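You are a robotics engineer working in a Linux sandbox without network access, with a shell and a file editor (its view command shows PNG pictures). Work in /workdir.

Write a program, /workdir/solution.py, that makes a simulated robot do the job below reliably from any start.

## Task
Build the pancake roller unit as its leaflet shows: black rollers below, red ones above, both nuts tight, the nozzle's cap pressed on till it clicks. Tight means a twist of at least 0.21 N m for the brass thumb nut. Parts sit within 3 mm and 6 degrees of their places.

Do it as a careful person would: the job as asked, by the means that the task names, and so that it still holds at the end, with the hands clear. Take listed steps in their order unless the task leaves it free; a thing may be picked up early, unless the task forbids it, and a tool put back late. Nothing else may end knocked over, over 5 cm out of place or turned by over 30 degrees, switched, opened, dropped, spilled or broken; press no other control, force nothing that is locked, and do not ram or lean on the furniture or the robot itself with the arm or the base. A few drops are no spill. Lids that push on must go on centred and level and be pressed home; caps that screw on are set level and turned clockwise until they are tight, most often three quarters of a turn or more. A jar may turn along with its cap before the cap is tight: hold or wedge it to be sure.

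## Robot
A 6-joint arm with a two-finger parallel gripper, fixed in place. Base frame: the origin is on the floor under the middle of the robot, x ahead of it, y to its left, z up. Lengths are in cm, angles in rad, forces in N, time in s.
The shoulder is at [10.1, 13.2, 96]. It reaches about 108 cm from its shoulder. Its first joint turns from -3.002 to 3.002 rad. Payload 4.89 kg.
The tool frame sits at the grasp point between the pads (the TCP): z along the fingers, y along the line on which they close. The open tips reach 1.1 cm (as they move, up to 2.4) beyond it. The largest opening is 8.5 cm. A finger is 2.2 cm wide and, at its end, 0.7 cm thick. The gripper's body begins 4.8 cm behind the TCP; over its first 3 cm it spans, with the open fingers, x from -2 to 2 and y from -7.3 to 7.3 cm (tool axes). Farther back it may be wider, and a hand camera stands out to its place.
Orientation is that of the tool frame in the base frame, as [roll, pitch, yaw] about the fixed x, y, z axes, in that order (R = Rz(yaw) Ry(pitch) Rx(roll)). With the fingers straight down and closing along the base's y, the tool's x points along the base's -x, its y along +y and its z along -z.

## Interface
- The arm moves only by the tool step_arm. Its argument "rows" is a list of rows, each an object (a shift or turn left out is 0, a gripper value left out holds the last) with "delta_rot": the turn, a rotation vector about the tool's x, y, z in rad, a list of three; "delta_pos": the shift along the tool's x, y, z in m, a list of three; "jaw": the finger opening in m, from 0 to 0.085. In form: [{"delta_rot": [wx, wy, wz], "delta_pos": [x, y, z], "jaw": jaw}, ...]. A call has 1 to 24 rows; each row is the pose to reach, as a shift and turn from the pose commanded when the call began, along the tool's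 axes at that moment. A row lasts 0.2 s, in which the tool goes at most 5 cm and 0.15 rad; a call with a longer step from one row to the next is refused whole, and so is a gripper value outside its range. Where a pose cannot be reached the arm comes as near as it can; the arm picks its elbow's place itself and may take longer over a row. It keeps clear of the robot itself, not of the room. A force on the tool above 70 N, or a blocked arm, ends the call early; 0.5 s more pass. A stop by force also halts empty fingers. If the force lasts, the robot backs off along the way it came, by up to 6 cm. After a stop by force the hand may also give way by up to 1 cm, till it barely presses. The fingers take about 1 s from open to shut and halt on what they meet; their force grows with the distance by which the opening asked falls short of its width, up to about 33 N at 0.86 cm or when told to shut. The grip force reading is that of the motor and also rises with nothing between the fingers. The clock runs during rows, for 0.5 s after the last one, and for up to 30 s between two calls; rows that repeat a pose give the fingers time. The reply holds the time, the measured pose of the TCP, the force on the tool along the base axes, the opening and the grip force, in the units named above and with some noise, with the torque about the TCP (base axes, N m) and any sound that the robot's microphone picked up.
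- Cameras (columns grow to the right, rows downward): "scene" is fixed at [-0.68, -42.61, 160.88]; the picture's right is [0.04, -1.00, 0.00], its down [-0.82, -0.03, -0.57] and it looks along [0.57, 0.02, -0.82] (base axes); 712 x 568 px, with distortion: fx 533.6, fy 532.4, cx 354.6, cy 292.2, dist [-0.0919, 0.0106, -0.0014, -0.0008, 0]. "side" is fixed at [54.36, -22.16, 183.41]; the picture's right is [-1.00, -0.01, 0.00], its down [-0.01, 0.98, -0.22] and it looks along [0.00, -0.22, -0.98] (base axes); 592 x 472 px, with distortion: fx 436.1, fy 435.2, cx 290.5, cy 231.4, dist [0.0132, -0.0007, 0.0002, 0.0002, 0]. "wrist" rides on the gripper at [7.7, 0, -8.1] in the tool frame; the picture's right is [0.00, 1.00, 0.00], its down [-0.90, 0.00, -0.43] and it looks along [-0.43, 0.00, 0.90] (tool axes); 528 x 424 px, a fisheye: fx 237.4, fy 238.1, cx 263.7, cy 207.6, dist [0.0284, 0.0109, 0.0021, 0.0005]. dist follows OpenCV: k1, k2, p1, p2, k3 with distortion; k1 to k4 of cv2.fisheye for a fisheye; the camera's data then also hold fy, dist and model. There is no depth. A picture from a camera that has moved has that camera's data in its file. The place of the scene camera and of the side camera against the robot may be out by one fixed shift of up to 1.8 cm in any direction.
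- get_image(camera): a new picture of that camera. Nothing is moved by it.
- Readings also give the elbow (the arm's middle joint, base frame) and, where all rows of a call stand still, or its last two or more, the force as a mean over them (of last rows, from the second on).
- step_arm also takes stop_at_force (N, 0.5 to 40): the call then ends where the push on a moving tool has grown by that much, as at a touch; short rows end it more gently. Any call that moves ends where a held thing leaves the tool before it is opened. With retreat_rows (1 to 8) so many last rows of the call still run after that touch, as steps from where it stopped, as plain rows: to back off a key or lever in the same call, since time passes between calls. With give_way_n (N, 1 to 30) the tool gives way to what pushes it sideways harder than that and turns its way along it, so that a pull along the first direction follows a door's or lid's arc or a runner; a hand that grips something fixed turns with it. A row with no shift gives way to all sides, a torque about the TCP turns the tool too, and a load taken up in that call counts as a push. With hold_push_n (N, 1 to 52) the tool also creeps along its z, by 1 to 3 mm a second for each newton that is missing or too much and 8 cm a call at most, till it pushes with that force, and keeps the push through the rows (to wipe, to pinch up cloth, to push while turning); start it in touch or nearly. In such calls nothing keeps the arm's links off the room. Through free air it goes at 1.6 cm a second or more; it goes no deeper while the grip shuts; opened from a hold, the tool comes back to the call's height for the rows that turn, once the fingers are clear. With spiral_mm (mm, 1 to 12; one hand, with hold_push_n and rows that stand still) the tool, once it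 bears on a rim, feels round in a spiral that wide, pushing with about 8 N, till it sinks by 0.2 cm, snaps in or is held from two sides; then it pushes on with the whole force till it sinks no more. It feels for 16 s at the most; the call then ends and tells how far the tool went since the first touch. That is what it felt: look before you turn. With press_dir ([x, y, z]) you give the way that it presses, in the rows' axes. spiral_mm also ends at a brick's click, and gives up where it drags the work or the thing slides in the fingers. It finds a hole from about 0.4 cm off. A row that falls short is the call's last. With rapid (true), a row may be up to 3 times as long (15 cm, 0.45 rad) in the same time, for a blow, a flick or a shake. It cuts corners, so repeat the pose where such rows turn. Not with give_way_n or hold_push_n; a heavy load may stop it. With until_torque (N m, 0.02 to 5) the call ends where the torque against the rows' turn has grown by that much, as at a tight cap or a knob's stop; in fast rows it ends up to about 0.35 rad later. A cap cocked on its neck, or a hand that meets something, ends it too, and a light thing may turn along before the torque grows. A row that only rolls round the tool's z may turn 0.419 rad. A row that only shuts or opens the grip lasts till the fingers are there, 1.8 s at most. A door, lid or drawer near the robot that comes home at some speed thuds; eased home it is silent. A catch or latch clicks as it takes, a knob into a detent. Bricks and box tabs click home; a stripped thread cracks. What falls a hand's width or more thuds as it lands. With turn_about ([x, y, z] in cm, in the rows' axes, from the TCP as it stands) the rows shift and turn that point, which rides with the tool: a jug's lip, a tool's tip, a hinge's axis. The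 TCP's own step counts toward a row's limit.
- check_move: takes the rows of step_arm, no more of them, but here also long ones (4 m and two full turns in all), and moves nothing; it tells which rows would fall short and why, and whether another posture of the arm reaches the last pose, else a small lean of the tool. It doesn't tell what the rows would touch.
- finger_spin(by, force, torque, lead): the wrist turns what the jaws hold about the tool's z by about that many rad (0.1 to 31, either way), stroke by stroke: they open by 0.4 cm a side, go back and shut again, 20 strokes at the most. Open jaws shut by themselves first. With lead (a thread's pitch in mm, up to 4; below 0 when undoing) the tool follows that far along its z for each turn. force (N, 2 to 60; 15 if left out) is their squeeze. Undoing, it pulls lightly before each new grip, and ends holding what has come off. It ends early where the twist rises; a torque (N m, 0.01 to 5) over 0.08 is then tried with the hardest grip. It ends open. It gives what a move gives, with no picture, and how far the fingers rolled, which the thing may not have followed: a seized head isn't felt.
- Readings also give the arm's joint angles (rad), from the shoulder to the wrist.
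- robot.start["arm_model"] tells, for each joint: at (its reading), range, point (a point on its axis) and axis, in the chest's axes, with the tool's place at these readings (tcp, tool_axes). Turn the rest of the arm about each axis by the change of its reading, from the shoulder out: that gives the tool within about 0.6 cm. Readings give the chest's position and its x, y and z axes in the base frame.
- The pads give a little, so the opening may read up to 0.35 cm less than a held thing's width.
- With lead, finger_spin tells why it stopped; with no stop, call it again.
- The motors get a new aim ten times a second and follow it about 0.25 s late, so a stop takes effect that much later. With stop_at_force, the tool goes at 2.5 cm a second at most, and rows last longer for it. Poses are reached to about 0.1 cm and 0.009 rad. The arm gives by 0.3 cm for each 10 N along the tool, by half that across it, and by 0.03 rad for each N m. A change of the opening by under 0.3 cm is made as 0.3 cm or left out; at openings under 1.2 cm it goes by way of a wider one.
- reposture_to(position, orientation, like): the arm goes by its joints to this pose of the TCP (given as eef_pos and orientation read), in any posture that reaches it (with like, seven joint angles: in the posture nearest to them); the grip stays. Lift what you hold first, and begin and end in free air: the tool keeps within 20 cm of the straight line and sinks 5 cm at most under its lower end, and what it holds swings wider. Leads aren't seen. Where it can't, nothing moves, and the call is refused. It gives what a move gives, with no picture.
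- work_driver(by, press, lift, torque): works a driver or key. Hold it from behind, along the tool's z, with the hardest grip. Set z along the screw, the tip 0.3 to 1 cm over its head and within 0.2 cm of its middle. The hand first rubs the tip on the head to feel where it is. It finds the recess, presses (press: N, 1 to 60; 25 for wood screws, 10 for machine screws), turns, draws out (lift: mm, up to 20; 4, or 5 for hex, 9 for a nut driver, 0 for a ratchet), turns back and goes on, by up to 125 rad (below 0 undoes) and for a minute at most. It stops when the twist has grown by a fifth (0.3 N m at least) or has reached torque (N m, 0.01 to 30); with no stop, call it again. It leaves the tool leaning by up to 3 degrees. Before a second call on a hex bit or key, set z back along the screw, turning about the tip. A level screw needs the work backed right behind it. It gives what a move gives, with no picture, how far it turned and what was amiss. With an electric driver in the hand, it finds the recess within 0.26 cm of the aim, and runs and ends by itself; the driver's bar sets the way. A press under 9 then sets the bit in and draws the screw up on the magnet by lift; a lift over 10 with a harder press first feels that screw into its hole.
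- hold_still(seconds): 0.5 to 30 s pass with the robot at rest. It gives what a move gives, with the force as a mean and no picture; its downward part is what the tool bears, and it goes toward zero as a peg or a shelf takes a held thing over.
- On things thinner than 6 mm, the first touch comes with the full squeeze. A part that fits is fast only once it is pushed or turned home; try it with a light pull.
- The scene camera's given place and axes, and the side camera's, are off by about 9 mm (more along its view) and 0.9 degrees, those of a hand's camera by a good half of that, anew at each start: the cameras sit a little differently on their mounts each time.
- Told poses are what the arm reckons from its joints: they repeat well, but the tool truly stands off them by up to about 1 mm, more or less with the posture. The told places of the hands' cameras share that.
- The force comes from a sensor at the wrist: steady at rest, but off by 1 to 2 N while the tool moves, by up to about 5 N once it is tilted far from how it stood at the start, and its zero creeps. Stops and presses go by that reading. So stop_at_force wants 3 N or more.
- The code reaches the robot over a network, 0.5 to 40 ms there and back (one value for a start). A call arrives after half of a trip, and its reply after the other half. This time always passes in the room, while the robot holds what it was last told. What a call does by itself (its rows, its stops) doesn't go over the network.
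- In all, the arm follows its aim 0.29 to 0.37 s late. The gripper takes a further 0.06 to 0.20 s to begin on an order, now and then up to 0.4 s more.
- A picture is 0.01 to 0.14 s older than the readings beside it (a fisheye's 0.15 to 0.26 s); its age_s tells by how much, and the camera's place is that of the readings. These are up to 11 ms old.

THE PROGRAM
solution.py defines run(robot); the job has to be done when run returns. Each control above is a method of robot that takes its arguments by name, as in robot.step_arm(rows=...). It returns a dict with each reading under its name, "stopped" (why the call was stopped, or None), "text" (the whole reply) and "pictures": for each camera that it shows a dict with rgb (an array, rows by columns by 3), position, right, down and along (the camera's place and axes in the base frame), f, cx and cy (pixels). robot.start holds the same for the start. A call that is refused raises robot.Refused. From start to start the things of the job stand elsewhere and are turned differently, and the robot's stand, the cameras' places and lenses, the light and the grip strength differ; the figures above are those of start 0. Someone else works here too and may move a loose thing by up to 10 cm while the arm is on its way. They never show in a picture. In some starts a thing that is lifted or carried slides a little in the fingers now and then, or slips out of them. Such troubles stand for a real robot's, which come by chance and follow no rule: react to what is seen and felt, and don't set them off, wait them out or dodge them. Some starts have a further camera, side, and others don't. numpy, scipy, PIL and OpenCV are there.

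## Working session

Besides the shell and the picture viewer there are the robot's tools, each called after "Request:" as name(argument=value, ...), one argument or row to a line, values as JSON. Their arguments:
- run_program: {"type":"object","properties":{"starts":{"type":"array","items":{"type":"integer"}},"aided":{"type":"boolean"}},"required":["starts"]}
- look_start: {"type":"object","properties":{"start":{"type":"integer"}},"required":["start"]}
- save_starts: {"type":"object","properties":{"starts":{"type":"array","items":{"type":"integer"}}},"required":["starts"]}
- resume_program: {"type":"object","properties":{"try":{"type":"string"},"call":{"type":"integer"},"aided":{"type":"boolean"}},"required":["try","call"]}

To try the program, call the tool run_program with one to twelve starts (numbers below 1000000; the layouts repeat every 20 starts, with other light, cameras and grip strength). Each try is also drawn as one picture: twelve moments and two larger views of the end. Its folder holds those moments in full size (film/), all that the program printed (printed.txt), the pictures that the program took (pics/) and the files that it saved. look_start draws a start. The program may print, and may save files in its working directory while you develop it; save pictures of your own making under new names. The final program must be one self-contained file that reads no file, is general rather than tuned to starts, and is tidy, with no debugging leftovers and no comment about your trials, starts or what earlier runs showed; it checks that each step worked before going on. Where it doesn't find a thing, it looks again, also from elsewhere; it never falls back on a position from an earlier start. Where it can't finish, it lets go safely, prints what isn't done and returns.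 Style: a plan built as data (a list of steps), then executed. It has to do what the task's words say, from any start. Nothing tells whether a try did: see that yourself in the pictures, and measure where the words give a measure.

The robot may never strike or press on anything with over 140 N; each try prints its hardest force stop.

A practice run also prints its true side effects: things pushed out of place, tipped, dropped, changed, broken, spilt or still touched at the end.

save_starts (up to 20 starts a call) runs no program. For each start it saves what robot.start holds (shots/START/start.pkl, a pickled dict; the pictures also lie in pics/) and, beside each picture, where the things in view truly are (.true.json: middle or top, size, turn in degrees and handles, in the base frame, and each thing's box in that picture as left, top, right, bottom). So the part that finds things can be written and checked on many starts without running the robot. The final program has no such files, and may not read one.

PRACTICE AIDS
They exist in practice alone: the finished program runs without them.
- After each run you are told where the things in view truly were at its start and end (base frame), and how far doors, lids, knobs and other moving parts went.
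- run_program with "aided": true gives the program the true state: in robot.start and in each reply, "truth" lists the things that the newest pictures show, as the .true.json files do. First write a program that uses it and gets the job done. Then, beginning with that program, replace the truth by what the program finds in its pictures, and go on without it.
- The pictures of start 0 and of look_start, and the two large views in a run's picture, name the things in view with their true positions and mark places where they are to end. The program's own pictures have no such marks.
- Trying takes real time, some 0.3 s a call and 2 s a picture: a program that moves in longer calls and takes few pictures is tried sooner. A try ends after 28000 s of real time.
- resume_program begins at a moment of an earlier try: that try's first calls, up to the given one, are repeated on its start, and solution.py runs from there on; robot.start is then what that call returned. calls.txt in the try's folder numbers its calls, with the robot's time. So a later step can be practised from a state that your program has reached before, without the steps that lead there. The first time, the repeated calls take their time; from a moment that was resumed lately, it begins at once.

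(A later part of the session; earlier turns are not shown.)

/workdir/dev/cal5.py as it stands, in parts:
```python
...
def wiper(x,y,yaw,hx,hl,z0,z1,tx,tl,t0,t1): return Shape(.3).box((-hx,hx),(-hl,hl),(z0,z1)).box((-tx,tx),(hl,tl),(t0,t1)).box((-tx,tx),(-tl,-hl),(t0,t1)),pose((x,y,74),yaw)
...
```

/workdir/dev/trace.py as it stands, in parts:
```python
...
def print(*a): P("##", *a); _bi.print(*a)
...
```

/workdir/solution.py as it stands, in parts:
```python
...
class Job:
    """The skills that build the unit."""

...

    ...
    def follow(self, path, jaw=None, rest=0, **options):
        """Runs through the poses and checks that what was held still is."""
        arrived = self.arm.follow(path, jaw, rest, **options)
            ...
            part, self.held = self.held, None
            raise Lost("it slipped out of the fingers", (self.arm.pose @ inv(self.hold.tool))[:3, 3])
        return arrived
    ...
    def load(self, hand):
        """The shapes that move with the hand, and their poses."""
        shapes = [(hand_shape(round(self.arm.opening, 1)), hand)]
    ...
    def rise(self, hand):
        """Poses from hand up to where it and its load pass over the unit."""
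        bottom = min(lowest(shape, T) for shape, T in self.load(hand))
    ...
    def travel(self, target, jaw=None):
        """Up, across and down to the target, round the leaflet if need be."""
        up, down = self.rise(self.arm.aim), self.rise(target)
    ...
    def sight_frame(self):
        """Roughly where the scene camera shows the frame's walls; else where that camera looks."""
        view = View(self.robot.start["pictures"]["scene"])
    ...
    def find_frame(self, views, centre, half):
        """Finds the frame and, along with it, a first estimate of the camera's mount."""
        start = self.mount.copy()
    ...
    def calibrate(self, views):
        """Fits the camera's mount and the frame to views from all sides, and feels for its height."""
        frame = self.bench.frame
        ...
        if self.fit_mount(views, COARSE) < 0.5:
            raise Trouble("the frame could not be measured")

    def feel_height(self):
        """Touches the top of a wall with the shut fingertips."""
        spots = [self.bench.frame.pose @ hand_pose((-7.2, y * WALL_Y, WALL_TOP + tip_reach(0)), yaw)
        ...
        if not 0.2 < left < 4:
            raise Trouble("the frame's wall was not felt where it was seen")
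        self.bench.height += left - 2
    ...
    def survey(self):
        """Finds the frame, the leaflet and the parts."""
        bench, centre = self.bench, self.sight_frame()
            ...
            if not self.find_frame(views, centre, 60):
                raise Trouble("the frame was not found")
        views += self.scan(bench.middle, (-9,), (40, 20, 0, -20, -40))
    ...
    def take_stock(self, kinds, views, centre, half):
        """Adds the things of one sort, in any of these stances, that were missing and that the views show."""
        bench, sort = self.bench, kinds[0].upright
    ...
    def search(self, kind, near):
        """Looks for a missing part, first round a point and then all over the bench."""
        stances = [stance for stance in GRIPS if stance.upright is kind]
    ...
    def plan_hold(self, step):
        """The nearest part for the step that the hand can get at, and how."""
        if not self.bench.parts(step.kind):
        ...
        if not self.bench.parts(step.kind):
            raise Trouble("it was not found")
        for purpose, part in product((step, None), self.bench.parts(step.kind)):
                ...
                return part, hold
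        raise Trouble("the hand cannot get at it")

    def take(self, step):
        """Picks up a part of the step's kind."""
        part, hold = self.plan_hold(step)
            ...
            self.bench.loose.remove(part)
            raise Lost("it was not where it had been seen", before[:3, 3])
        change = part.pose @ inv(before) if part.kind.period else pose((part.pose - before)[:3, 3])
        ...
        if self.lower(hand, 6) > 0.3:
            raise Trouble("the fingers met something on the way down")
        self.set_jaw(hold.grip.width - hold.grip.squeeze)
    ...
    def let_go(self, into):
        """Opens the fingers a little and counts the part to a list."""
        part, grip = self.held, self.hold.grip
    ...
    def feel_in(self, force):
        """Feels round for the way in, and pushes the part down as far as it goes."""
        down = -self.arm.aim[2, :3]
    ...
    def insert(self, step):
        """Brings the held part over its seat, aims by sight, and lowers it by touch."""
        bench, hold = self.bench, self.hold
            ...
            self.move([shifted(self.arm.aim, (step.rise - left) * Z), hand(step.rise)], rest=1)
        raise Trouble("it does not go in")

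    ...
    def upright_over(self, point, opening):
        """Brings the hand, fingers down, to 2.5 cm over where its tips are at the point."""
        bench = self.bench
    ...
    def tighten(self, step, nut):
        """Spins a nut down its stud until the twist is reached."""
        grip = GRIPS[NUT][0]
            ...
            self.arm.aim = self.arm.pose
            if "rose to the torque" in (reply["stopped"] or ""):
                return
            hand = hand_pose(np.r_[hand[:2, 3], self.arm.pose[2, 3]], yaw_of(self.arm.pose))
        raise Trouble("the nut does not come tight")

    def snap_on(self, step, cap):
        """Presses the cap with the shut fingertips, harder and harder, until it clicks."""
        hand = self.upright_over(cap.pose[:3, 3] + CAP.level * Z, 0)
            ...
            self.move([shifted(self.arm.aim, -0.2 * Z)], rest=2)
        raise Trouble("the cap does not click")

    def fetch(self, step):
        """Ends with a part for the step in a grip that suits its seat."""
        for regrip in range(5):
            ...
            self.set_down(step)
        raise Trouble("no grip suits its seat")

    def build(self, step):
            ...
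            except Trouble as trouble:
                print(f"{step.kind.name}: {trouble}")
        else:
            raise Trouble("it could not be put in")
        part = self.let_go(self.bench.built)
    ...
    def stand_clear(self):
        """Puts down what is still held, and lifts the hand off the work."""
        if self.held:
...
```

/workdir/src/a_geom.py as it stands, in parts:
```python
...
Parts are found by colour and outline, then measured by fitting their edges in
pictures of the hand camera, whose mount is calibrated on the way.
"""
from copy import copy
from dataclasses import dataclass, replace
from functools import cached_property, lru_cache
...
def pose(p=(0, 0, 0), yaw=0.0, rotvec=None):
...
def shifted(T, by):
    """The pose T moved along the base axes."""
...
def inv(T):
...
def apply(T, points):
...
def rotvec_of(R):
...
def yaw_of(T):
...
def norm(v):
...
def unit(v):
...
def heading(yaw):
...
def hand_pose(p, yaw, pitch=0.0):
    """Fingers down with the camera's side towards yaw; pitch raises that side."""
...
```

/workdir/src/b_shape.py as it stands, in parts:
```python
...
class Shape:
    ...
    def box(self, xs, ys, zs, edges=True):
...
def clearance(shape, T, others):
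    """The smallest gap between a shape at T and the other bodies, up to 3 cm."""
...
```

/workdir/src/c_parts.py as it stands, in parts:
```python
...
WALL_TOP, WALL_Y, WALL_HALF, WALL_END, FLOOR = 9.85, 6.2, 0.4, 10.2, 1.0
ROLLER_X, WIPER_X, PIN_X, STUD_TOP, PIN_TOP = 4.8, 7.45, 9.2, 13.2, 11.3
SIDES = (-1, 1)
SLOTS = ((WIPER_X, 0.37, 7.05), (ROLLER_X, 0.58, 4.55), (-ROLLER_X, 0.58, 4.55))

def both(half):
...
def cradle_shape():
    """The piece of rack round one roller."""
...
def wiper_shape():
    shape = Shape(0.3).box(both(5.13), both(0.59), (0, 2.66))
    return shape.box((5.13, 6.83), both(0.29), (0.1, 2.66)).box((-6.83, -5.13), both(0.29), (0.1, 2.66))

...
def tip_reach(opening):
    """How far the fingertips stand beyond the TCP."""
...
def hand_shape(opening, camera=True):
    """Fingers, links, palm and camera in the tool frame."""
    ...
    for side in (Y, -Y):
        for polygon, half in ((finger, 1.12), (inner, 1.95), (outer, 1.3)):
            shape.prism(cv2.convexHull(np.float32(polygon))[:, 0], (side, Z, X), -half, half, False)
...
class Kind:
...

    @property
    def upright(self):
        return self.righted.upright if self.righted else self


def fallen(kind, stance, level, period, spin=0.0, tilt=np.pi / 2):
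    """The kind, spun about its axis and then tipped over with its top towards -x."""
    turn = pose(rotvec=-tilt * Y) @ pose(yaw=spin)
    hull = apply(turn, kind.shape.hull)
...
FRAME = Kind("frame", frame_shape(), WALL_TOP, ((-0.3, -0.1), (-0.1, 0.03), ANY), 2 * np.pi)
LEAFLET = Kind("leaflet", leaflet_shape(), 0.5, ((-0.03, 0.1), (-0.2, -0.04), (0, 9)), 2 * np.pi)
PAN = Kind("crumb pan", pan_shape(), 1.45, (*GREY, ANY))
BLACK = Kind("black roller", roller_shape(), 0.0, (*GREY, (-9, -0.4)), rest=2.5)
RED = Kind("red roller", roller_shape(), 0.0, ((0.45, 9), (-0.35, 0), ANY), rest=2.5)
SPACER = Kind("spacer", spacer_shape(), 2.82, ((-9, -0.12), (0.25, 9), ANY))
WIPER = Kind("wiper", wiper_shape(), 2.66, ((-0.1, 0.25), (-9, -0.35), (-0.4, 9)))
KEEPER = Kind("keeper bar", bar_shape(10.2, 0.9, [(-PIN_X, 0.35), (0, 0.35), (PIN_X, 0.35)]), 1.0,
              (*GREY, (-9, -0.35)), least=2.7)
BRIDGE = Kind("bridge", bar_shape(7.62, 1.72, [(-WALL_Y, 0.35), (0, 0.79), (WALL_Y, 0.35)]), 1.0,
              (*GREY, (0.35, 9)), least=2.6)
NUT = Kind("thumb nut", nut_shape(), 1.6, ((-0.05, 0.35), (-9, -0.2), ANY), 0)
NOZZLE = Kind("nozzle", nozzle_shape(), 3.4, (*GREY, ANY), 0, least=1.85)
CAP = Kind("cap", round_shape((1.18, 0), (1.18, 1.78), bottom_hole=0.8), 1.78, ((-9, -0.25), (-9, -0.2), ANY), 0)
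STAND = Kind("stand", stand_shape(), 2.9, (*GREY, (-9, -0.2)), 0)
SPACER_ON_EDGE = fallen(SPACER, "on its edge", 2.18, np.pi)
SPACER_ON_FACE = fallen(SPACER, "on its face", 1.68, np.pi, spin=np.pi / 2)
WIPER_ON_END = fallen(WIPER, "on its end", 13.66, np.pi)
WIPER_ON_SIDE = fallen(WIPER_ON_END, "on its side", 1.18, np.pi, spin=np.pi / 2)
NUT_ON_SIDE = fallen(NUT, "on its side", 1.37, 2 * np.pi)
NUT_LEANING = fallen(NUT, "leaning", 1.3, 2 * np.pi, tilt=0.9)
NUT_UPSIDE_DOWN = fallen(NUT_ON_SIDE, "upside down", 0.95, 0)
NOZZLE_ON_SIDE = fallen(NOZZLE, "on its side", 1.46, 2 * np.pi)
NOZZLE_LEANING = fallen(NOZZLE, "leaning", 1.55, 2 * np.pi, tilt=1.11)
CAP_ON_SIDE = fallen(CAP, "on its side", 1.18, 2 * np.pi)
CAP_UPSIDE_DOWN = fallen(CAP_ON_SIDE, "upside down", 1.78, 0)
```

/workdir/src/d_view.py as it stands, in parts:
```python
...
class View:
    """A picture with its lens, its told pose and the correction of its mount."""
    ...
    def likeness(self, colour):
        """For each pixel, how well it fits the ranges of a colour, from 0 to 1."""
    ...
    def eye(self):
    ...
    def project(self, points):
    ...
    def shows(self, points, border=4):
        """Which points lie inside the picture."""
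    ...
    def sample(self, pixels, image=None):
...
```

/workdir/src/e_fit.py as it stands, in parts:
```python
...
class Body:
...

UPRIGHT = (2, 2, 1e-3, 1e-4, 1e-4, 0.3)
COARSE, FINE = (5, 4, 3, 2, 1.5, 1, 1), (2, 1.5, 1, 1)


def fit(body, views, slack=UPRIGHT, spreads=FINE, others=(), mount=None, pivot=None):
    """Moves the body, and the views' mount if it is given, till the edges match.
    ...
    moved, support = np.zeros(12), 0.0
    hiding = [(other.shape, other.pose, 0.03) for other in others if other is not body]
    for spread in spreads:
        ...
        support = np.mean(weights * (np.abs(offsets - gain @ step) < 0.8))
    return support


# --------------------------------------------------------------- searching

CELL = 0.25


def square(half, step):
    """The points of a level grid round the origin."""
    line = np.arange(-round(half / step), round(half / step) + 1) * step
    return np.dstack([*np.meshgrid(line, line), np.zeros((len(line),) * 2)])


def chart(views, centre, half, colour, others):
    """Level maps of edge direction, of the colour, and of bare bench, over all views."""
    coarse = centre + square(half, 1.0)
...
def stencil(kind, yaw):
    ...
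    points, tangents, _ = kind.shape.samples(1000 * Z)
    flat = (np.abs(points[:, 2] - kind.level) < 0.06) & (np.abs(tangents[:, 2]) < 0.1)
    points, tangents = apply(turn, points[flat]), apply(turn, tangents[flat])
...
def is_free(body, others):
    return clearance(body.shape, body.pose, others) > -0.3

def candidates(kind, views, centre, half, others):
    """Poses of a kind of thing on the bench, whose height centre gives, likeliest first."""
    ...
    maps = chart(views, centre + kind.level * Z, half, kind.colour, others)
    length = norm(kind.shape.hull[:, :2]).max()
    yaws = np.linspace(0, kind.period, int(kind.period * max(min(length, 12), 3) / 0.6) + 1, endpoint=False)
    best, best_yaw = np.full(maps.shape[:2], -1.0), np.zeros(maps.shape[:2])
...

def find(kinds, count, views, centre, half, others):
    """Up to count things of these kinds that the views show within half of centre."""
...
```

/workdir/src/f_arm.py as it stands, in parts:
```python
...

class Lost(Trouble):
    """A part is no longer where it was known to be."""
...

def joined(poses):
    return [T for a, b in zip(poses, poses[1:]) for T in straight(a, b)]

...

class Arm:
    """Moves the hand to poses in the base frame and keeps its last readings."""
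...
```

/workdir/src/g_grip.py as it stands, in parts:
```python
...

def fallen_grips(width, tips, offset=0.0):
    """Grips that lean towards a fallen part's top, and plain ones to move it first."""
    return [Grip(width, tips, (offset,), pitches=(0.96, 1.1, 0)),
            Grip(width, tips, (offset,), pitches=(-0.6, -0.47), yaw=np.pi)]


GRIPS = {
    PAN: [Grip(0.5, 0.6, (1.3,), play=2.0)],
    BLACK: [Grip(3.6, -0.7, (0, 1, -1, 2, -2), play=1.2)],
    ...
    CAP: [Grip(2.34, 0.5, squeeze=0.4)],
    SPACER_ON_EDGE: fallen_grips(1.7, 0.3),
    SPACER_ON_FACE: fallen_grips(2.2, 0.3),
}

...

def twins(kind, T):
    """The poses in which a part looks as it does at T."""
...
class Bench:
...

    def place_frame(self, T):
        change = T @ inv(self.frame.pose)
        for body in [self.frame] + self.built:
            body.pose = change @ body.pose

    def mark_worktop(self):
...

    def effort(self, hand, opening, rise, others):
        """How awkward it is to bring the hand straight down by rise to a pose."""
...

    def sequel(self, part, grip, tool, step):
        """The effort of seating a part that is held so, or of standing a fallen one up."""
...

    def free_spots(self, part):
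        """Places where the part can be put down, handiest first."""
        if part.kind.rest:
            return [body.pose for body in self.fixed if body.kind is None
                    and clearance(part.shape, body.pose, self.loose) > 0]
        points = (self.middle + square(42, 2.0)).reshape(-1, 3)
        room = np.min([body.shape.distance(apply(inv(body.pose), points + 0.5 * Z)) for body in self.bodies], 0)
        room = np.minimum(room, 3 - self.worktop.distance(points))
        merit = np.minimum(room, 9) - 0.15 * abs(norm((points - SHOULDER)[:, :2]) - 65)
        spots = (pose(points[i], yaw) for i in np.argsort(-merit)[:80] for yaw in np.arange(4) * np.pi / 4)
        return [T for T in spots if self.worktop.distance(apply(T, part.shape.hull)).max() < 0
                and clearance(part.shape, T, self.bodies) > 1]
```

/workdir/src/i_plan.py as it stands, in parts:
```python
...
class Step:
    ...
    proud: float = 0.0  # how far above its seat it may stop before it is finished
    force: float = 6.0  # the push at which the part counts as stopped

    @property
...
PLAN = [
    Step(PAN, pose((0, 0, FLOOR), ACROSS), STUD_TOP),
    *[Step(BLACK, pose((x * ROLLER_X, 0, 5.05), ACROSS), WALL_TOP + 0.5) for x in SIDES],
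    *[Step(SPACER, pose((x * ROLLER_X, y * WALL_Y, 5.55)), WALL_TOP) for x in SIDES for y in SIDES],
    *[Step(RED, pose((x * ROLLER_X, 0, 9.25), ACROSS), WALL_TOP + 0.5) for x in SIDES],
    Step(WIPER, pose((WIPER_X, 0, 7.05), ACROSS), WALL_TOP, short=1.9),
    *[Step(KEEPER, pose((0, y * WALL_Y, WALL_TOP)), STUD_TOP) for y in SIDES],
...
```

```bash
cd /workdir && python3 - <<'E'
p='src/c_parts.py'; s=open(p).read()
s=s.replace('''    @property
    def upright(self):
        return self.righted.upright if self.righted else self
''','''    @property
    def upright(self):
        return self.righted.upright if self.righted else self

    @property
    def radius(self):
        return norm(self.shape.hull[:, :2]).max()
''')
open(p,'w').write(s)

p='src/e_fit.py'; s=open(p).read()
s=s.replace('''UPRIGHT = (2, 2, 1e-3, 1e-4, 1e-4, 0.3)
COARSE, FINE = (5, 4, 3, 2, 1.5, 1, 1), (2, 1.5, 1, 1)


def fit(body, views, slack=UPRIGHT, spreads=FINE, others=(), mount=None, pivot=None):''','''NEAR, WIDE = (3, 2, 1.5, 1, 1), (8, 6, 4, 3, 2, 1.5, 1, 1)  # pixels within which edges are sought, round by round
ON_BENCH, ASKEW = (2, 2, 1e-3, 1e-4, 1e-4, 0.3), (2, 2, 0.7, 1e-4, 0.1, 0.3)
IN_GRIP, SLID = (0.1, 0.03, 0.01, 0.004, 0.003, 0.006), (0.4, 0.03, 0.3, 0.004, 0.1, 0.006)
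SEATED, COCKED = (0.2, 0.2, 0.01, 0.003, 0.003, 0.02), (0.3, 0.3, 0.3, 0.02, 0.05, 0.03)


def fit(body, views, slack=ON_BENCH, spreads=NEAR, others=(), mount=None, pivot=None):''')
s=s.replace("for other in others if other is not body]","for other in others]")
s=s.replace('''    return support


# --------------------------------------------------------------- searching
''','''    return support


def measure(body, views, slacks, others=(), pivot=None):
    """Fits the body with ever more slack and reach, where that matches the pictures clearly better."""
    start, best = body.pose, -1.0
    for slack, spreads in product(slacks, (NEAR, WIDE)):
        trial = Body(body.shape, start)
        support = fit(trial, views, slack, spreads, others, pivot=pivot)
        if support > best + 0.07:
            best, body.pose = support, trial.pose
    return best


# --------------------------------------------------------------- searching
''')
s=s.replace('''    flat = (np.abs(points[:, 2] - kind.level) < 0.06) & (np.abs(tangents[:, 2]) < 0.1)''','''    depth, slope = (0.8, 0.6) if kind.period and not kind.upright.period else (0.06, 0.1)
    flat = (np.abs(points[:, 2] - kind.level) < depth) & (np.abs(tangents[:, 2]) < slope)''')
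s=s.replace('''    length = norm(kind.shape.hull[:, :2]).max()
    yaws = np.linspace(0, kind.period, int(kind.period * max(min(length, 12), 3) / 0.6) + 1, endpoint=False)''','''    yaws = np.linspace(0, kind.period, int(kind.period * np.clip(kind.radius, 3, 12) / 0.6) + 1, endpoint=False)''')
s=s.replace("clearance(body.shape, body.pose, others) > -0.3","clearance(body.shape, body.pose, others) > -0.27")
a=s.index('def find(')
s=s[:a]+'''def find(kinds, count, views, centre, half, others, slack=ON_BENCH):
    """Up to count things of these kinds that the views show within half of centre."""
    tried = []
    for kind in kinds:
        spare = 16 if kind.upright is NOZZLE else 6
        for body in islice(candidates(kind, views, centre, half, others), count + spare):
            turns = (0, np.pi) if kind.righted and kind.period > np.pi else (0,)
            tried += [replace(body, pose=body.pose @ pose(yaw=turn)) for turn in turns]
    for body in tried:
        support = fit(body, views, slack, NEAR[:-1], others)
        body.merit = body.merit + 2 * support if support > 0.35 else 0
    found = []
    for body in sorted(tried, key=lambda body: -body.merit):
        if body.merit > body.kind.least and len(found) < count and is_free(body, others + found):
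            found.append(body)
    return found

'''
open(p,'w').write(s)

p='src/f_arm.py'; s=open(p).read()
s=s.replace('''class Lost(Trouble):''','''class OutOfReach(Trouble):
    """The arm fell short of a pose."""


class Lost(Trouble):''')
s=s.replace('''def joined(poses):
    return [T for a, b in zip(poses, poses[1:]) for T in straight(a, b)]''','''def joined(poses, step=ROW_SHIFT):
    return [T for a, b in zip(poses, poses[1:]) for T in straight(a, b, step)]''')
s=s.replace('''class Arm:''','''def fan(centre, depths, widths):
    """Rows of points before and behind centre as seen from the shoulder, in a zigzag."""
    offset = centre - SHOULDER
    distances, bearing = np.maximum(norm(offset[:2]) + np.array(depths), 38), np.arctan2(offset[1], offset[0])
    return np.array([SHOULDER + distance * heading(bearing + width / distance)
                     for row, distance in enumerate(distances) for width in widths[::(-1) ** row]])


class Arm:''')
open(p,'w').write(s)

p='src/g_grip.py'; s=open(p).read()
s=s.replace('''def fallen_grips(width, tips, offset=0.0):
    """Grips that lean towards a fallen part's top, and plain ones to move it first."""
    return [Grip(width, tips, (offset,), pitches=(0.96, 1.1, 0)),
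            Grip(width, tips, (offset,), pitches=(-0.6, -0.47), yaw=np.pi)]
''','''def fallen_grips(width, tips=0.25, offset=0.0, squeeze=0.9):
    """Grips that lean towards a fallen part's top, and plain ones to move it first."""
    return [Grip(width, tips, (offset,), squeeze=squeeze, pitches=(0.96, 1.1, 0.6, 0)),
            Grip(width, tips, (offset / 2,), squeeze=squeeze, pitches=(-0.6, -0.47), yaw=np.pi)]
''')
s=s.replace("PAN: [Grip(0.5, 0.6,","PAN: [Grip(0.6, 0.6,")
s=s.replace('''    SPACER_ON_EDGE: fallen_grips(1.7, 0.3),
    SPACER_ON_FACE: fallen_grips(2.2, 0.3),
''','''    SPACER_ON_EDGE: fallen_grips(1.7),
    SPACER_ON_FACE: fallen_grips(2.2),
    WIPER_ON_END: fallen_grips(1.2, tips=6.0),
    WIPER_ON_SIDE: fallen_grips(2.7, tips=0.15, offset=0.3),
    NUT_ON_SIDE: fallen_grips(2.8),
    NUT_LEANING: fallen_grips(2.8),
    NUT_UPSIDE_DOWN: fallen_grips(2.8, tips=0.15, offset=0.5),
    NOZZLE_ON_SIDE: fallen_grips(2.94),
    NOZZLE_LEANING: fallen_grips(2.94, tips=0.4),
    CAP_ON_SIDE: fallen_grips(2.34, squeeze=0.4),
    CAP_UPSIDE_DOWN: fallen_grips(2.34, offset=0.4, squeeze=0.4),
''')
a=s.index('    def effort('); b=s.index('    def sequel(')
s=s[:a]+'''    def effort(self, hand, opening, rise, others, leeway=0.0):
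        """How awkward it is to bring the hand straight down by rise to a pose; leeway relaxes the margins."""
        shape, joints = hand_shape(round(opening, 1)), wrist_joints(hand)
        if not all(reachable(T, 0.3 - leeway) for T in (hand, shifted(hand, rise * Z))):
            return np.inf
        room = min(other.shape.distance(apply(inv(other.pose), joints)).min() for other in others)
        if min(room, joints[:, 2].min() - self.height) < WRIST_RADIUS - 3 * leeway:
            return np.inf
        gap = min(clearance(shape, T, others) for T in upward(hand, 7.4))
        if min(gap, lowest(shape, hand) - self.height) < 0.05 - leeway:
            return np.inf
        return 2 * max(0, 0.8 - gap) + 0.03 * roll_of(hand) ** 2

    def easiest(self, kind, T, tool, *conditions):
        """The least effort among the twins of T, and that twin."""
        return min(((self.effort(twin @ tool, *conditions), twin) for twin in twins(kind, T)),
                   key=lambda option: option[0])

'''+s[b:]
a=s.index('    def free_spots(')
s=s[:a]+'''    def free_spots(self, part):
        """Places where the part can be put down, handiest first; a roller goes back in the rack."""
        if part.kind.rest:
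            yield from (body.pose for body in self.fixed if body.kind is None
                        and clearance(part.shape, body.pose, self.loose) > 0)
            return
        points = (self.middle + square(42, 2.0)).reshape(-1, 3)
        room = np.min([body.shape.distance(apply(inv(body.pose), points + 0.5 * Z)) for body in self.bodies], 0)
        room = np.minimum(room, 3 - self.worktop.distance(points))
        merit = np.minimum(room, 9) - 0.15 * abs(norm((points - SHOULDER)[:, :2]) - 65)
        for i, yaw in product(np.argsort(-merit)[:80], np.arange(4 if part.kind.period else 1) * np.pi / 4):
            T = pose(points[i], yaw)
            if self.worktop.distance(apply(T, part.shape.hull)).max() < 0 and clearance(part.shape, T, self.bodies) > 1:
                yield T

    def resting_place(self, part, hold, step):
        """Where to put a held part down: if possible, where a grip that gets it on can be taken."""
        opening, possible = hold.grip.width + hold.grip.play, []
        for spot in self.free_spots(part):
            cost, twin = self.easiest(part.kind, shifted(spot, 0.3 * Z), hold.tool, opening, 2.5, self.bodies)
            twin = shifted(twin, -0.3 * Z)
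            if cost < 1.5 and (not step or self.choose_hold(Body(part.shape, twin, part.kind), step)):
                return twin
            possible.append((cost, twin))
        cost, twin = min(possible, key=lambda option: option[0], default=(np.inf, None))
        if cost == np.inf:
            raise Trouble("there is no free place to put it down")
        return twin
'''
open(p,'w').write(s)
E
cat > src/h_job.py <<'E'


# --------------------------------------------------------------------- job

BENCH_GUESS = 74.0
CRUISE, HOVER, GAP, LEEWAY = 17.5, 4.0, 0.6, 0.3
REACH_ROUND_FRAME = 58
NUT_TWIST, NUT_PITCH = 0.3, 1.0
SEARCH_ORDER = (RED, BLACK, SPACER, WIPER, CAP, NUT, BRIDGE, PAN, KEEPER, STAND, NOZZLE)


class Job:
    """The skills that build the unit."""

    def __init__(self, robot):
        self.robot, self.arm, self.bench = robot, Arm(robot), Bench(BENCH_GUESS)
        self.mount = np.eye(4)
        self.held, self.hold = None, None
        self.last_seen = None  # where to look for a part that has gone astray

    # ---- moving

    def follow(self, path, jaw=None, rest=0, **options):
        """Runs through the poses and checks that what was held still is."""
        arrived = self.arm.follow(path, jaw, rest, **options)
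        if self.held and jaw is None and self.arm.opening < self.hold.opening - 0.25:
            self.held = None
            raise Lost("it slipped out of the fingers", (self.arm.pose @ inv(self.hold.tool))[:3, 3])
        return arrived

    def move(self, path, jaw=None, rest=0):
        if not self.follow(joined([self.arm.aim] + path), jaw, rest):
            why = self.arm.reply["stopped"]
            raise Trouble(f"the arm was {why}") if why else OutOfReach("a pose was out of reach")

    def load(self, hand):
        """The shapes that move with the hand, and their poses."""
        shapes = [(hand_shape(round(self.arm.opening, 1)), hand)]
        return shapes + ([(self.held.shape, hand @ inv(self.hold.tool))] if self.held else [])

    def rise(self, hand):
        """Poses from hand up to where it and its load pass over the unit."""
        bottom = min(lowest(shape, T) for shape, T in self.load(hand))
        return upward(hand, max(0.0, self.bench.height + CRUISE - bottom))

    def travel(self, target, jaw=None):
        """Up, across and down to the target, round the leaflet if need be."""
        up, down = self.rise(self.arm.aim), self.rise(target)
        tall = [body for body in self.bench.fixed if body.kind is LEAFLET]
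        routes = [sweep(up[-1], down[-1])]
        for back in (5, 10, 20):
            a, b = (shifted(T, back * unit((SHOULDER - T[:3, 3]) * [1, 1, 0])) for T in (up[-1], down[-1]))
            routes.append(sweep(a, b))
        across = max(routes, key=lambda route: min(
            [1.5] + [clearance(shape, T, tall) for hand in route for shape, T in self.load(hand)]))
        if jaw is not None and len(up) > 2:
            self.move(up[1:])
            up = up[-1:]
        self.move(up[1:] + across + down[::-1], jaw, rest=1)

    def lift(self, height):
        self.move(upward(self.arm.aim, max(height, 0.0))[1:], rest=1)

    def lower(self, target, force, step=0.4):
        """Comes straight down to the target unless something is in the way; the height that is left."""
        path = upward(target, max(0.0, self.arm.aim[2, 3] - target[2, 3]))[::-1]
        if norm((path[0] - self.arm.aim)[:3, 3]) > 0.3:
            self.move(path[:1], rest=1)
        self.follow(joined([self.arm.aim] + path, step), rest=1, stop_at_force=force)
        return self.arm.pose[2, 3] - target[2, 3]

    def set_jaw(self, opening):
        self.follow([self.arm.aim], np.clip(opening, 0, 8.5), rest=5)

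    # ---- looking

    def look(self):
        view = View(self.robot.get_image(camera="wrist")["pictures"]["wrist"], self.mount)
        view.blockers = [(hand_shape(round(self.arm.opening, 1), False), self.arm.pose, 0.1)]
        view.blockers += [(shape, T, 0.2) for shape, T in self.load(self.arm.pose)[1:]]
        return view

    def scan(self, points, height=25):
        """Views from above the points of the bench, or from as near to that as is free."""
        views = []
        for point in points:
            outward = unit((point - SHOULDER) * [1, 1, 0])
            place = np.r_[(point + 7 * outward)[:2], self.bench.height + height]
            hand = drawn_in(hand_pose(place, np.arctan2(-outward[1], -outward[0]), -0.17))
            while clearance(hand_shape(8.5), hand, self.bench.fixed) < 2.5:
                hand = shifted(hand, -2 * outward)
            with suppress(OutOfReach):
                self.travel(hand, None if self.held or self.arm.opening > 8 else 8.5)
                views.append(self.look())
        return views

    def sight_frame(self):
        """Roughly where the scene camera shows the frame's walls; else where that camera looks."""
        view = View(self.robot.start["pictures"]["scene"])
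        ahead = view.eye + view.pose[:3, 2] * (self.bench.height + 6 - view.eye[2]) / view.pose[2, 2]
        points = ahead + square(50, 0.5)
        walls = view.likeness(((-0.3, -0.08), (-0.1, 0.05), (-9, 0.4)))
        share = cv2.GaussianBlur(view.sample(view.project(points), walls) * view.shows(points), (0, 0), 10)
        share *= norm((points - SHOULDER)[..., :2]) < 92
        return points[np.unravel_index(share.argmax(), share.shape)] if share.max() > 0.1 else ahead

    def find_frame(self, views, centre, half):
        """Finds the frame and, along with it, a first estimate of the camera's mount."""
        start = self.mount.copy()
        for body in islice(candidates(FRAME, views, np.r_[centre[:2], self.bench.height], half, []), 3):
            if fit(body, views, spreads=WIDE, mount=self.mount) > 0.45:
                self.bench.frame = body
                return True
            self.mount[:] = start
        return False

    def fit_mount(self, views):
        return fit(self.bench.frame, views, spreads=WIDE, mount=self.mount)

    def calibrate(self, views):
        """Fits the camera's mount and the frame to views from all sides, and feels for its height."""
        frame = self.bench.frame
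        hands = [hand_pose(self.bench.middle + (CRUISE + 1.5) * Z - 3 * heading(yaw), yaw)
                 for yaw in yaw_of(frame.pose) + 0.3 + np.arange(4) * np.pi / 2]
        for hand in sorted(hands, key=roll_of):
            roll = roll_of(hand)
            self.travel(hand @ pose(yaw=np.clip(roll, -2.8, 2.8) - roll))
            views.append(self.look())
        self.fit_mount(views)
        turned = Body(FRAME.shape, frame.pose @ pose(yaw=np.pi))
        if fit(turned, views) > fit(frame, views):
            frame.pose = turned.pose
        self.feel_height()
        if self.fit_mount(views) < 0.5:
            raise Trouble("the frame could not be measured")

    def feel_height(self):
        """Touches the top of a wall with the shut fingertips."""
        spots = [self.bench.frame.pose @ hand_pose((-7.2, y * WALL_Y, WALL_TOP + tip_reach(0)), yaw)
                 for y in SIDES for yaw in (0, np.pi)]
        spot = min(spots, key=lambda T: abs(roll_of(T)) + 9 * (not reachable(shifted(T, 3 * Z))))
        self.travel(shifted(spot, 2.5 * Z), 0)
        left = self.lower(shifted(spot, -2 * Z), 3, 0.12)
        if not 0.2 < left < 4:
            raise Trouble("the frame's wall was not felt where it was seen")
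        self.bench.height += left - 2
        for body in self.bench.bodies:
            body.pose = shifted(body.pose, (left - 2) * Z)

    def survey(self):
        """Finds the frame, the leaflet and the parts."""
        bench, centre = self.bench, self.sight_frame()
        views = self.scan(fan(centre, (-28,), (-42, -21, 0, 20, 40)))
        if not self.find_frame(views, centre, 30):
            views += self.scan(fan(centre, (-15,), (60, 30, 10, -10, -30, -50)))
            if not self.find_frame(views, centre, 60):
                raise Trouble("the frame was not found")
        views += self.scan(fan(bench.middle, (-9,), (40, 20, 0, -20, -40)))
        self.fit_mount(views)
        bench.fixed = find([LEAFLET], 1, views, bench.middle, REACH_ROUND_FRAME, [bench.frame])
        views += self.scan(fan(bench.middle, (10,), (-44, -24, 0, 18, 36)))
        self.calibrate(views)
        bench.fixed = find([LEAFLET], 1, views, bench.middle, REACH_ROUND_FRAME, [bench.frame])
        for kind in SEARCH_ORDER:
            self.take_stock([kind], views, bench.middle, REACH_ROUND_FRAME)
        bench.fixed += [Body(cradle_shape(), body.pose) for body in bench.loose if body.kind.rest]
        bench.mark_worktop()

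    def take_stock(self, kinds, views, centre, half, slack=ON_BENCH):
        """Adds the things of one sort, in any of these stances, that were missing and that the views show."""
        bench, sort = self.bench, kinds[0].upright
        wanted = max(1, sum(step.kind is sort for step in PLAN))
        missing = wanted - sum(body.kind is not None and body.kind.upright is sort for body in bench.bodies)
        others = [body for body in bench.bodies if body.kind or not sort.rest]
        found = find(kinds, missing, views, np.r_[centre[:2], bench.height], half, others, slack)
        (bench.loose if sort in GRIPS else bench.fixed).extend(found)
        return found

    def search_near(self, kind, point):
        """Takes stock anew of one kind round a point; whether one more of it was found than was known."""
        bench, known = self.bench, self.bench.parts(kind)
        views = self.scan(fan(point, (-7, 5), (-7, 7)), CRUISE + 3)
        bench.loose = [body for body in bench.loose if body not in known or norm(body.pose[:2, 3] - point[:2]) > 14]
        self.take_stock(stances(kind), views, point, 18 + kind.radius, ASKEW if kind.rest else ON_BENCH)
        return len(bench.parts(kind)) > len(known)

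    def search(self, kind, point=None):
        """Looks for a missing part, first round a point and then all over the bench."""
        bench = self.bench
        if point is not None and self.search_near(kind, point):
            return
        points = fan(bench.middle, (-28, -10, 8, 24), (-48, -28, -9, 9, 28, 48))
        views = self.scan(points[bench.worktop.distance(points * [1, 1, 0] + bench.height * Z) < 10])
        for body in self.take_stock(stances(kind), views, bench.middle, REACH_ROUND_FRAME):
            self.search_near(kind, body.pose[:3, 3])

    def track_frame(self, view):
        """Corrects the frame's place by a view; False if it is not about where it was."""
        frame = Body(FRAME.shape, self.bench.frame.pose)
        if measure(frame, [view], [(0.3, 0.3, 0.02, 1e-4, 1e-4, 0.02)], self.bench.others(self.bench.frame)) < 0.4:
            return False
        self.bench.place_frame(frame.pose)
        return True

    def find_frame_again(self):
        bench = self.bench
        views = self.scan(fan(bench.middle, (-14, 0), (-12, 12)))
        for body in islice(candidates(FRAME, views, bench.middle, 28, []), 5):
            if (inv(body.pose) @ bench.frame.pose)[0, 0] < 0:
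                body.pose = body.pose @ pose(yaw=np.pi)
            if fit(body, views, spreads=WIDE, others=[bench.carried(part, body.pose) for part in bench.built]) > 0.45:
                bench.place_frame(body.pose)
                return

    # ---- taking

    def plan_hold(self, step):
        """The nearest part for the step that the hand can get at, and how."""
        if self.last_seen is not None or not self.bench.parts(step.kind):
            point, self.last_seen = self.last_seen, None
            self.search(step.kind, point)
        if not self.bench.parts(step.kind):
            raise Trouble("it was not found")
        for purpose, part in product((step, None), self.bench.parts(step.kind)):
            if hold := self.bench.choose_hold(part, purpose):
                return part, hold
        raise Trouble("the hand cannot get at it")

    def take(self, step):
        """Picks up a part of the step's kind."""
        part, hold = self.plan_hold(step)
        hover = max(HOVER, part.shape.hull[:, 2].max() - hold.grip.tips + 1.5)
        self.travel(upward(hold.hand, hover)[-1], hold.opening)
        self.bench.loose.remove(part)
        before = part.pose
        if measure(part, [self.look()], [ON_BENCH], self.bench.bodies) < 0.4:
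            raise Lost("it was not where it had been seen", before[:3, 3])
        change = part.pose @ inv(before) if part.kind.period else pose((part.pose - before)[:3, 3])
        self.grasp(part, replace(hold, hand=change @ hold.hand))

    def grasp(self, part, hold):
        """Comes down round a part, shuts the fingers, and checks by feel and sight that they have it."""
        place = part.pose[:3, 3]
        if self.lower(hold.hand, 6) > 0.3:
            raise Lost("the fingers met something on the way down", place)
        self.set_jaw(hold.grip.width - hold.grip.squeeze)
        miss = inv(hold.hand) @ self.arm.pose
        tool = hold.tool @ pose(miss[:3, 3] * [1, 0, 1], rotvec=rotvec_of(miss) * Y)
        self.held, self.hold = part, replace(hold, tool=tool, opening=self.arm.opening)
        if abs(self.arm.opening + 0.03 - hold.grip.width) > 0.22 or self.sight_held()[1] < 0.3:
            self.held = None
            self.set_jaw(hold.opening)
            raise Lost("the fingers did not close on it as planned", place)

    def sight_held(self):
        """Measures how the held part lies in the fingers, where it may slide; the view and its support."""
        view, part, hand = self.look(), self.held, self.arm.pose
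        unhindered = copy(view)
        unhindered.blockers = view.blockers[:1]
        part.pose = hand @ inv(self.hold.tool)
        pads = hand @ pose((tip_reach(self.arm.opening) - 0.5) * Z)
        support = measure(part, [unhindered], (IN_GRIP, SLID), pivot=pads)
        if support >= 0.3:
            self.hold.tool = inv(part.pose) @ hand
        return view, support

    def let_go(self, into):
        """Opens the fingers a little and counts the part to a list."""
        part, grip = self.held, self.hold.grip
        part.pose = self.arm.pose @ inv(self.hold.tool)
        self.held = None
        into.append(part)
        self.set_jaw(grip.width + grip.release)
        return part

    def set_down(self, step=None):
        """Puts the held part on the bench, and rights it on the way if it had fallen over."""
        part, hold = self.held, self.hold
        righting = part.kind.righted and hold.gets_on
        if righting:
            hold.tool, hold.gets_on = inv(part.kind.fall) @ hold.tool, False
            part.kind, part.shape = part.kind.righted, part.kind.righted.shape
        spot = self.bench.resting_place(part, hold, step)
        self.travel(upward(spot @ hold.tool, 5.5)[-1])
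        self.sight_held()
        self.lower(shifted(spot @ hold.tool, 1.0 * Z), 4)
        self.lower(shifted(spot @ hold.tool, -0.5 * Z), 3, 0.1)
        self.let_go(self.bench.loose)
        part.pose = spot
        self.set_jaw(hold.grip.width + hold.grip.play)
        if righting and not part.kind.upright.period:
            self.bench.loose.remove(part)
            self.last_seen = spot[:3, 3]

    def fetch(self, step):
        """Ends with a part for the step in a grip that suits its seat."""
        for _ in range(6):
            if self.held:
                self.set_down(step)
            self.take(step)
            if self.hold.gets_on and self.held.kind is step.kind:
                return
        raise Trouble("no grip suits its seat")

    # ---- fitting

    def feel_in(self, force):
        """Feels round for the way in, and pushes the part down as far as it goes."""
        down = -self.arm.aim[2, :3]
        self.follow([self.arm.aim], rest=1, hold_push_n=force, spiral_mm=4, press_dir=down.tolist())
        self.arm.aim = self.arm.pose

    def insert(self, step):
        """Brings the held part over its seat, aims by sight, and lowers it by touch."""
        bench, hold = self.bench, self.hold
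        conditions = hold.grip.width + hold.grip.release, step.rise, bench.bodies, LEEWAY
        seat = shifted(bench.seat(step), step.short * Z)
        turn = inv(seat) @ bench.easiest(step.kind, seat, hold.tool, *conditions)[1]

        def hand(height):
            return shifted(bench.seat(step) @ turn @ hold.tool, (step.short + height) * Z)

        self.travel(upward(hand(step.rise), 2.5)[-1])
        self.lower(hand(step.rise), step.force)
        for attempt in range(4):
            view, support = self.sight_held()
            if not self.track_frame(view):
                self.find_frame_again()
                raise Trouble("the frame was not where it had been seen")
            if support < 0.3 or bench.effort(hand(0), *conditions) == np.inf:
                raise Trouble("it has slid too far in the fingers")
            self.move([hand(step.rise)])
            left = self.lower(hand(-0.1), step.force, 0.3) - 0.1
            if left > 0.25 + step.proud and not step.short and (attempt or step.kind.radius < 3):
                self.feel_in(10)
                left = self.arm.pose[2, 3] - hand(0)[2, 3]
            if left < 0.25 + step.proud:
                return
            self.lift(step.rise - left)
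        raise Trouble("it does not go in")

    def inspect(self, step, part, proud=0.0):
        """Looks at a part that was left in the unit; what is amiss with it, if anything."""
        bench = self.bench
        self.lift(min(step.rise, 4) + 2.5)
        views = [self.look()]
        self.track_frame(views[0])
        seats = twins(part.kind, shifted(bench.seat(step), proud * Z))
        part.pose = seat = min(seats, key=lambda T: norm(rotvec_of(inv(T) @ part.pose)))
        if measure(part, views, (SEATED, COCKED), bench.others(part)) < 0.4:
            above, part.pose = self.arm.aim, seat
            views = self.scan(fan(seat[:3, 3], (-4,), (-6, 6)), CRUISE + 3)
            self.travel(above)
            if measure(part, views, (SEATED, COCKED), bench.others(part)) < 0.35:
                part.pose = seat
                return "it is not seen in its seat"
        if np.abs(apply(part.pose, part.shape.hull) - apply(seat, part.shape.hull))[:, 2].max() > 0.5:
            return "it is not down in its seat"
        if norm((part.pose - seat)[:2, 3]) > step.play:
            return "it is off the middle of its seat"
        return None

    def put_in(self, step):
        """Seats a part for the step, and takes it out and seats it again while it sits badly."""
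        self.fetch(step)
        for attempt in range(3):
            self.arm.sounds.clear()
            self.insert(step)
            part, hold = self.let_go(self.bench.built), self.hold
            fault = self.inspect(step, part, step.proud)
            if not fault:
                return part
            print(f"{step.kind.name}: {fault}")
            self.bench.built.remove(part)
            opening = hold.grip.width + hold.grip.release
            self.grasp(part, replace(hold, hand=part.pose @ hold.tool, opening=opening))
        raise Trouble("it does not sit right")

    def dropped_in(self, step, point):
        """The part that was lost at the point, if it fell into its seat."""
        part = Body(step.kind.shape, self.bench.seat(step), step.kind)
        if norm(point[:2] - part.pose[:2, 3]) < 2 and not self.inspect(step, part, step.proud):
            self.bench.built.append(part)
            return part
        return None

    # ---- finishing

    def upright_over(self, point, opening, yaws=np.arange(24) * np.pi / 12):
        """Brings the hand, fingers down, to 2.5 cm over where its tips are at the point."""
        bench = self.bench
        hands = [hand_pose(point + tip_reach(opening) * Z, yaw) for yaw in yaws]
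        hand = min(hands, key=lambda T: bench.effort(T, opening, 2.5, bench.fixed + [bench.frame])
                   + norm(rotvec_of(inv(T) @ self.arm.aim)) / 20)
        self.lift(max(point[2] + 5, bench.height + CRUISE) - self.arm.aim[2, 3])
        self.move(sweep(self.arm.aim, shifted(hand, max(2.5, self.arm.aim[2, 3] - hand[2, 3]) * Z)), opening)
        self.move([shifted(hand, 2.5 * Z)], rest=1)
        return hand

    def centre(self, step, wiper):
        """Pushes the wiper along its slots, by the end that sticks out, if it is off the middle."""
        frame = self.bench.frame.pose
        offset = (inv(frame) @ wiper.pose)[1, 3]
        if abs(offset) > 0.15:
            outward = np.sign(offset) * frame[:3, 1]
            point = apply(frame, (WIPER_X, 0, WALL_TOP - 1.0)) + (WIPER_END + FINGER_HALF + 1.2) * outward
            hand = self.upright_over(point, 0, yaw_of(frame) + np.array(SIDES) * np.pi / 2)
            self.lower(hand, 5)
            self.follow(straight(hand, shifted(hand, -1.2 * outward), 0.1), rest=2, stop_at_force=6)
            self.move([hand])
            self.lift(3)
            self.move([shifted(self.arm.aim, -(WIPER_END + FINGER_HALF + 1.2) * outward)], 4)

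    def tighten(self, step, nut):
        """Spins a nut down its stud until the twist is reached."""
        grip = GRIPS[NUT][0]
        hand = self.upright_over(nut.pose[:3, 3] + grip.tips * Z, grip.width + 1.2)
        self.track_frame(self.look())
        hand[:2, 3] = self.bench.seat(step)[:2, 3]
        self.move([shifted(hand, 2 * Z)])
        for _ in range(8):
            self.lower(hand, 6)
            reply = self.arm.read(self.robot.finger_spin(by=31, force=15, torque=NUT_TWIST, lead=NUT_PITCH))
            self.arm.aim = self.arm.pose
            if "rose to the torque" in (reply["stopped"] or ""):
                return
            hand = hand_pose(np.r_[hand[:2, 3], self.arm.pose[2, 3]], yaw_of(self.arm.pose))
        raise Trouble("the nut does not come tight")

    def snap_on(self, step, cap):
        """Presses the cap with the shut fingertips, harder and harder, until it clicks."""
        hand = self.upright_over(self.bench.seat(step)[:3, 3] + (CAP_TOP + step.proud) * Z, 0)
        self.lower(shifted(hand, -0.6 * Z), 4, 0.15)
        for _ in range(25):
            if "snap" in self.arm.sounds:
                self.lift(0.5)
                self.set_jaw(GRIPS[CAP][0].width + 1)
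                return
            if self.arm.reply["force"][2] > 55:
                break
            self.move([shifted(self.arm.aim, -0.2 * Z)], rest=2)
        raise Trouble("the cap does not click")

    def build(self, step):
        """Does one step of the plan, and starts it over after a mishap."""
        for _ in range(8):
            try:
                part = self.last_seen is not None and self.dropped_in(step, self.last_seen) or self.put_in(step)
                break
            except Trouble as trouble:
                print(f"{step.kind.name}: {trouble}")
                self.last_seen = trouble.near if isinstance(trouble, Lost) else self.last_seen
        else:
            raise Trouble("it could not be put in")
        self.last_seen = None
        if step.finish:
            step.finish(self, step, part)
            if fault := self.inspect(step, part):
                print(f"{step.kind.name}: in doubt, as {fault}")

    def stand_clear(self):
        """Puts down what is still held, and lifts the hand off the work."""
        if self.held:
            with suppress(Lost):
                self.set_down()
        self.move(self.rise(self.arm.aim)[1:])
        self.lift(5)
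E
python3 - <<'E'
p='/workdir/src/a_geom.py'; s=open(p).read()
s=s.replace("from copy import copy\n","from contextlib import suppress\nfrom copy import copy\n"); open(p,'w').write(s)
p='/workdir/src/c_parts.py'; s=open(p).read()
s=s.replace("SIDES = (-1, 1)\n","WIPER_END, CAP_TOP, FINGER_HALF = 6.85, 1.9, 1.12\nSIDES = (-1, 1)\n")
s=s.replace("shape.box((5.13, 6.83), both(0.29), (0.1, 2.66)).box((-6.83, -5.13), both(0.29), (0.1, 2.66))","shape.box((5.13, WIPER_END), both(0.29), (0.1, 2.66)).box((-WIPER_END, -5.13), both(0.29), (0.1, 2.66))")
s=s.replace("((finger, 1.12),","((finger, FINGER_HALF),")
open(p,'w').write(s)
p='/workdir/src/g_grip.py'; s=open(p).read()
s=s.replace('''def twins(kind, T):''','''def stances(kind):
    return [stance for stance in GRIPS if stance.upright is kind]


def twins(kind, T):''')
s=s.replace('''    def place_frame(self, T):
        change = T @ inv(self.frame.pose)
        for body in [self.frame] + self.built:
            body.pose = change @ body.pose
''','''    def carried(self, body, T):
        """A copy of a body of the unit, as it lies when the frame is at T."""
        return replace(body, pose=T @ inv(self.frame.pose) @ body.pose)

    def place_frame(self, T):
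        for body in self.built:
            body.pose = self.carried(body, T).pose
        self.frame.pose = T
''')
open(p,'w').write(s)
p='/workdir/src/i_plan.py'; s=open(p).read()
s=s.replace("    force: float = 6.0  # the push at which the part counts as stopped\n","    play: float = 0.4  # how far off the middle of its seat it may be seen\n    force: float = 6.0  # the push at which the part counts as stopped\n")
s=s.replace("ACROSS), STUD_TOP),\n    *[Step(BLACK","ACROSS), STUD_TOP, play=0.2),\n    *[Step(BLACK")
s=s.replace("WALL_TOP, short=1.9)","WALL_TOP, Job.centre, short=1.9, play=0.8)")
open(p,'w').write(s)
E
```

```text
(no output)
```

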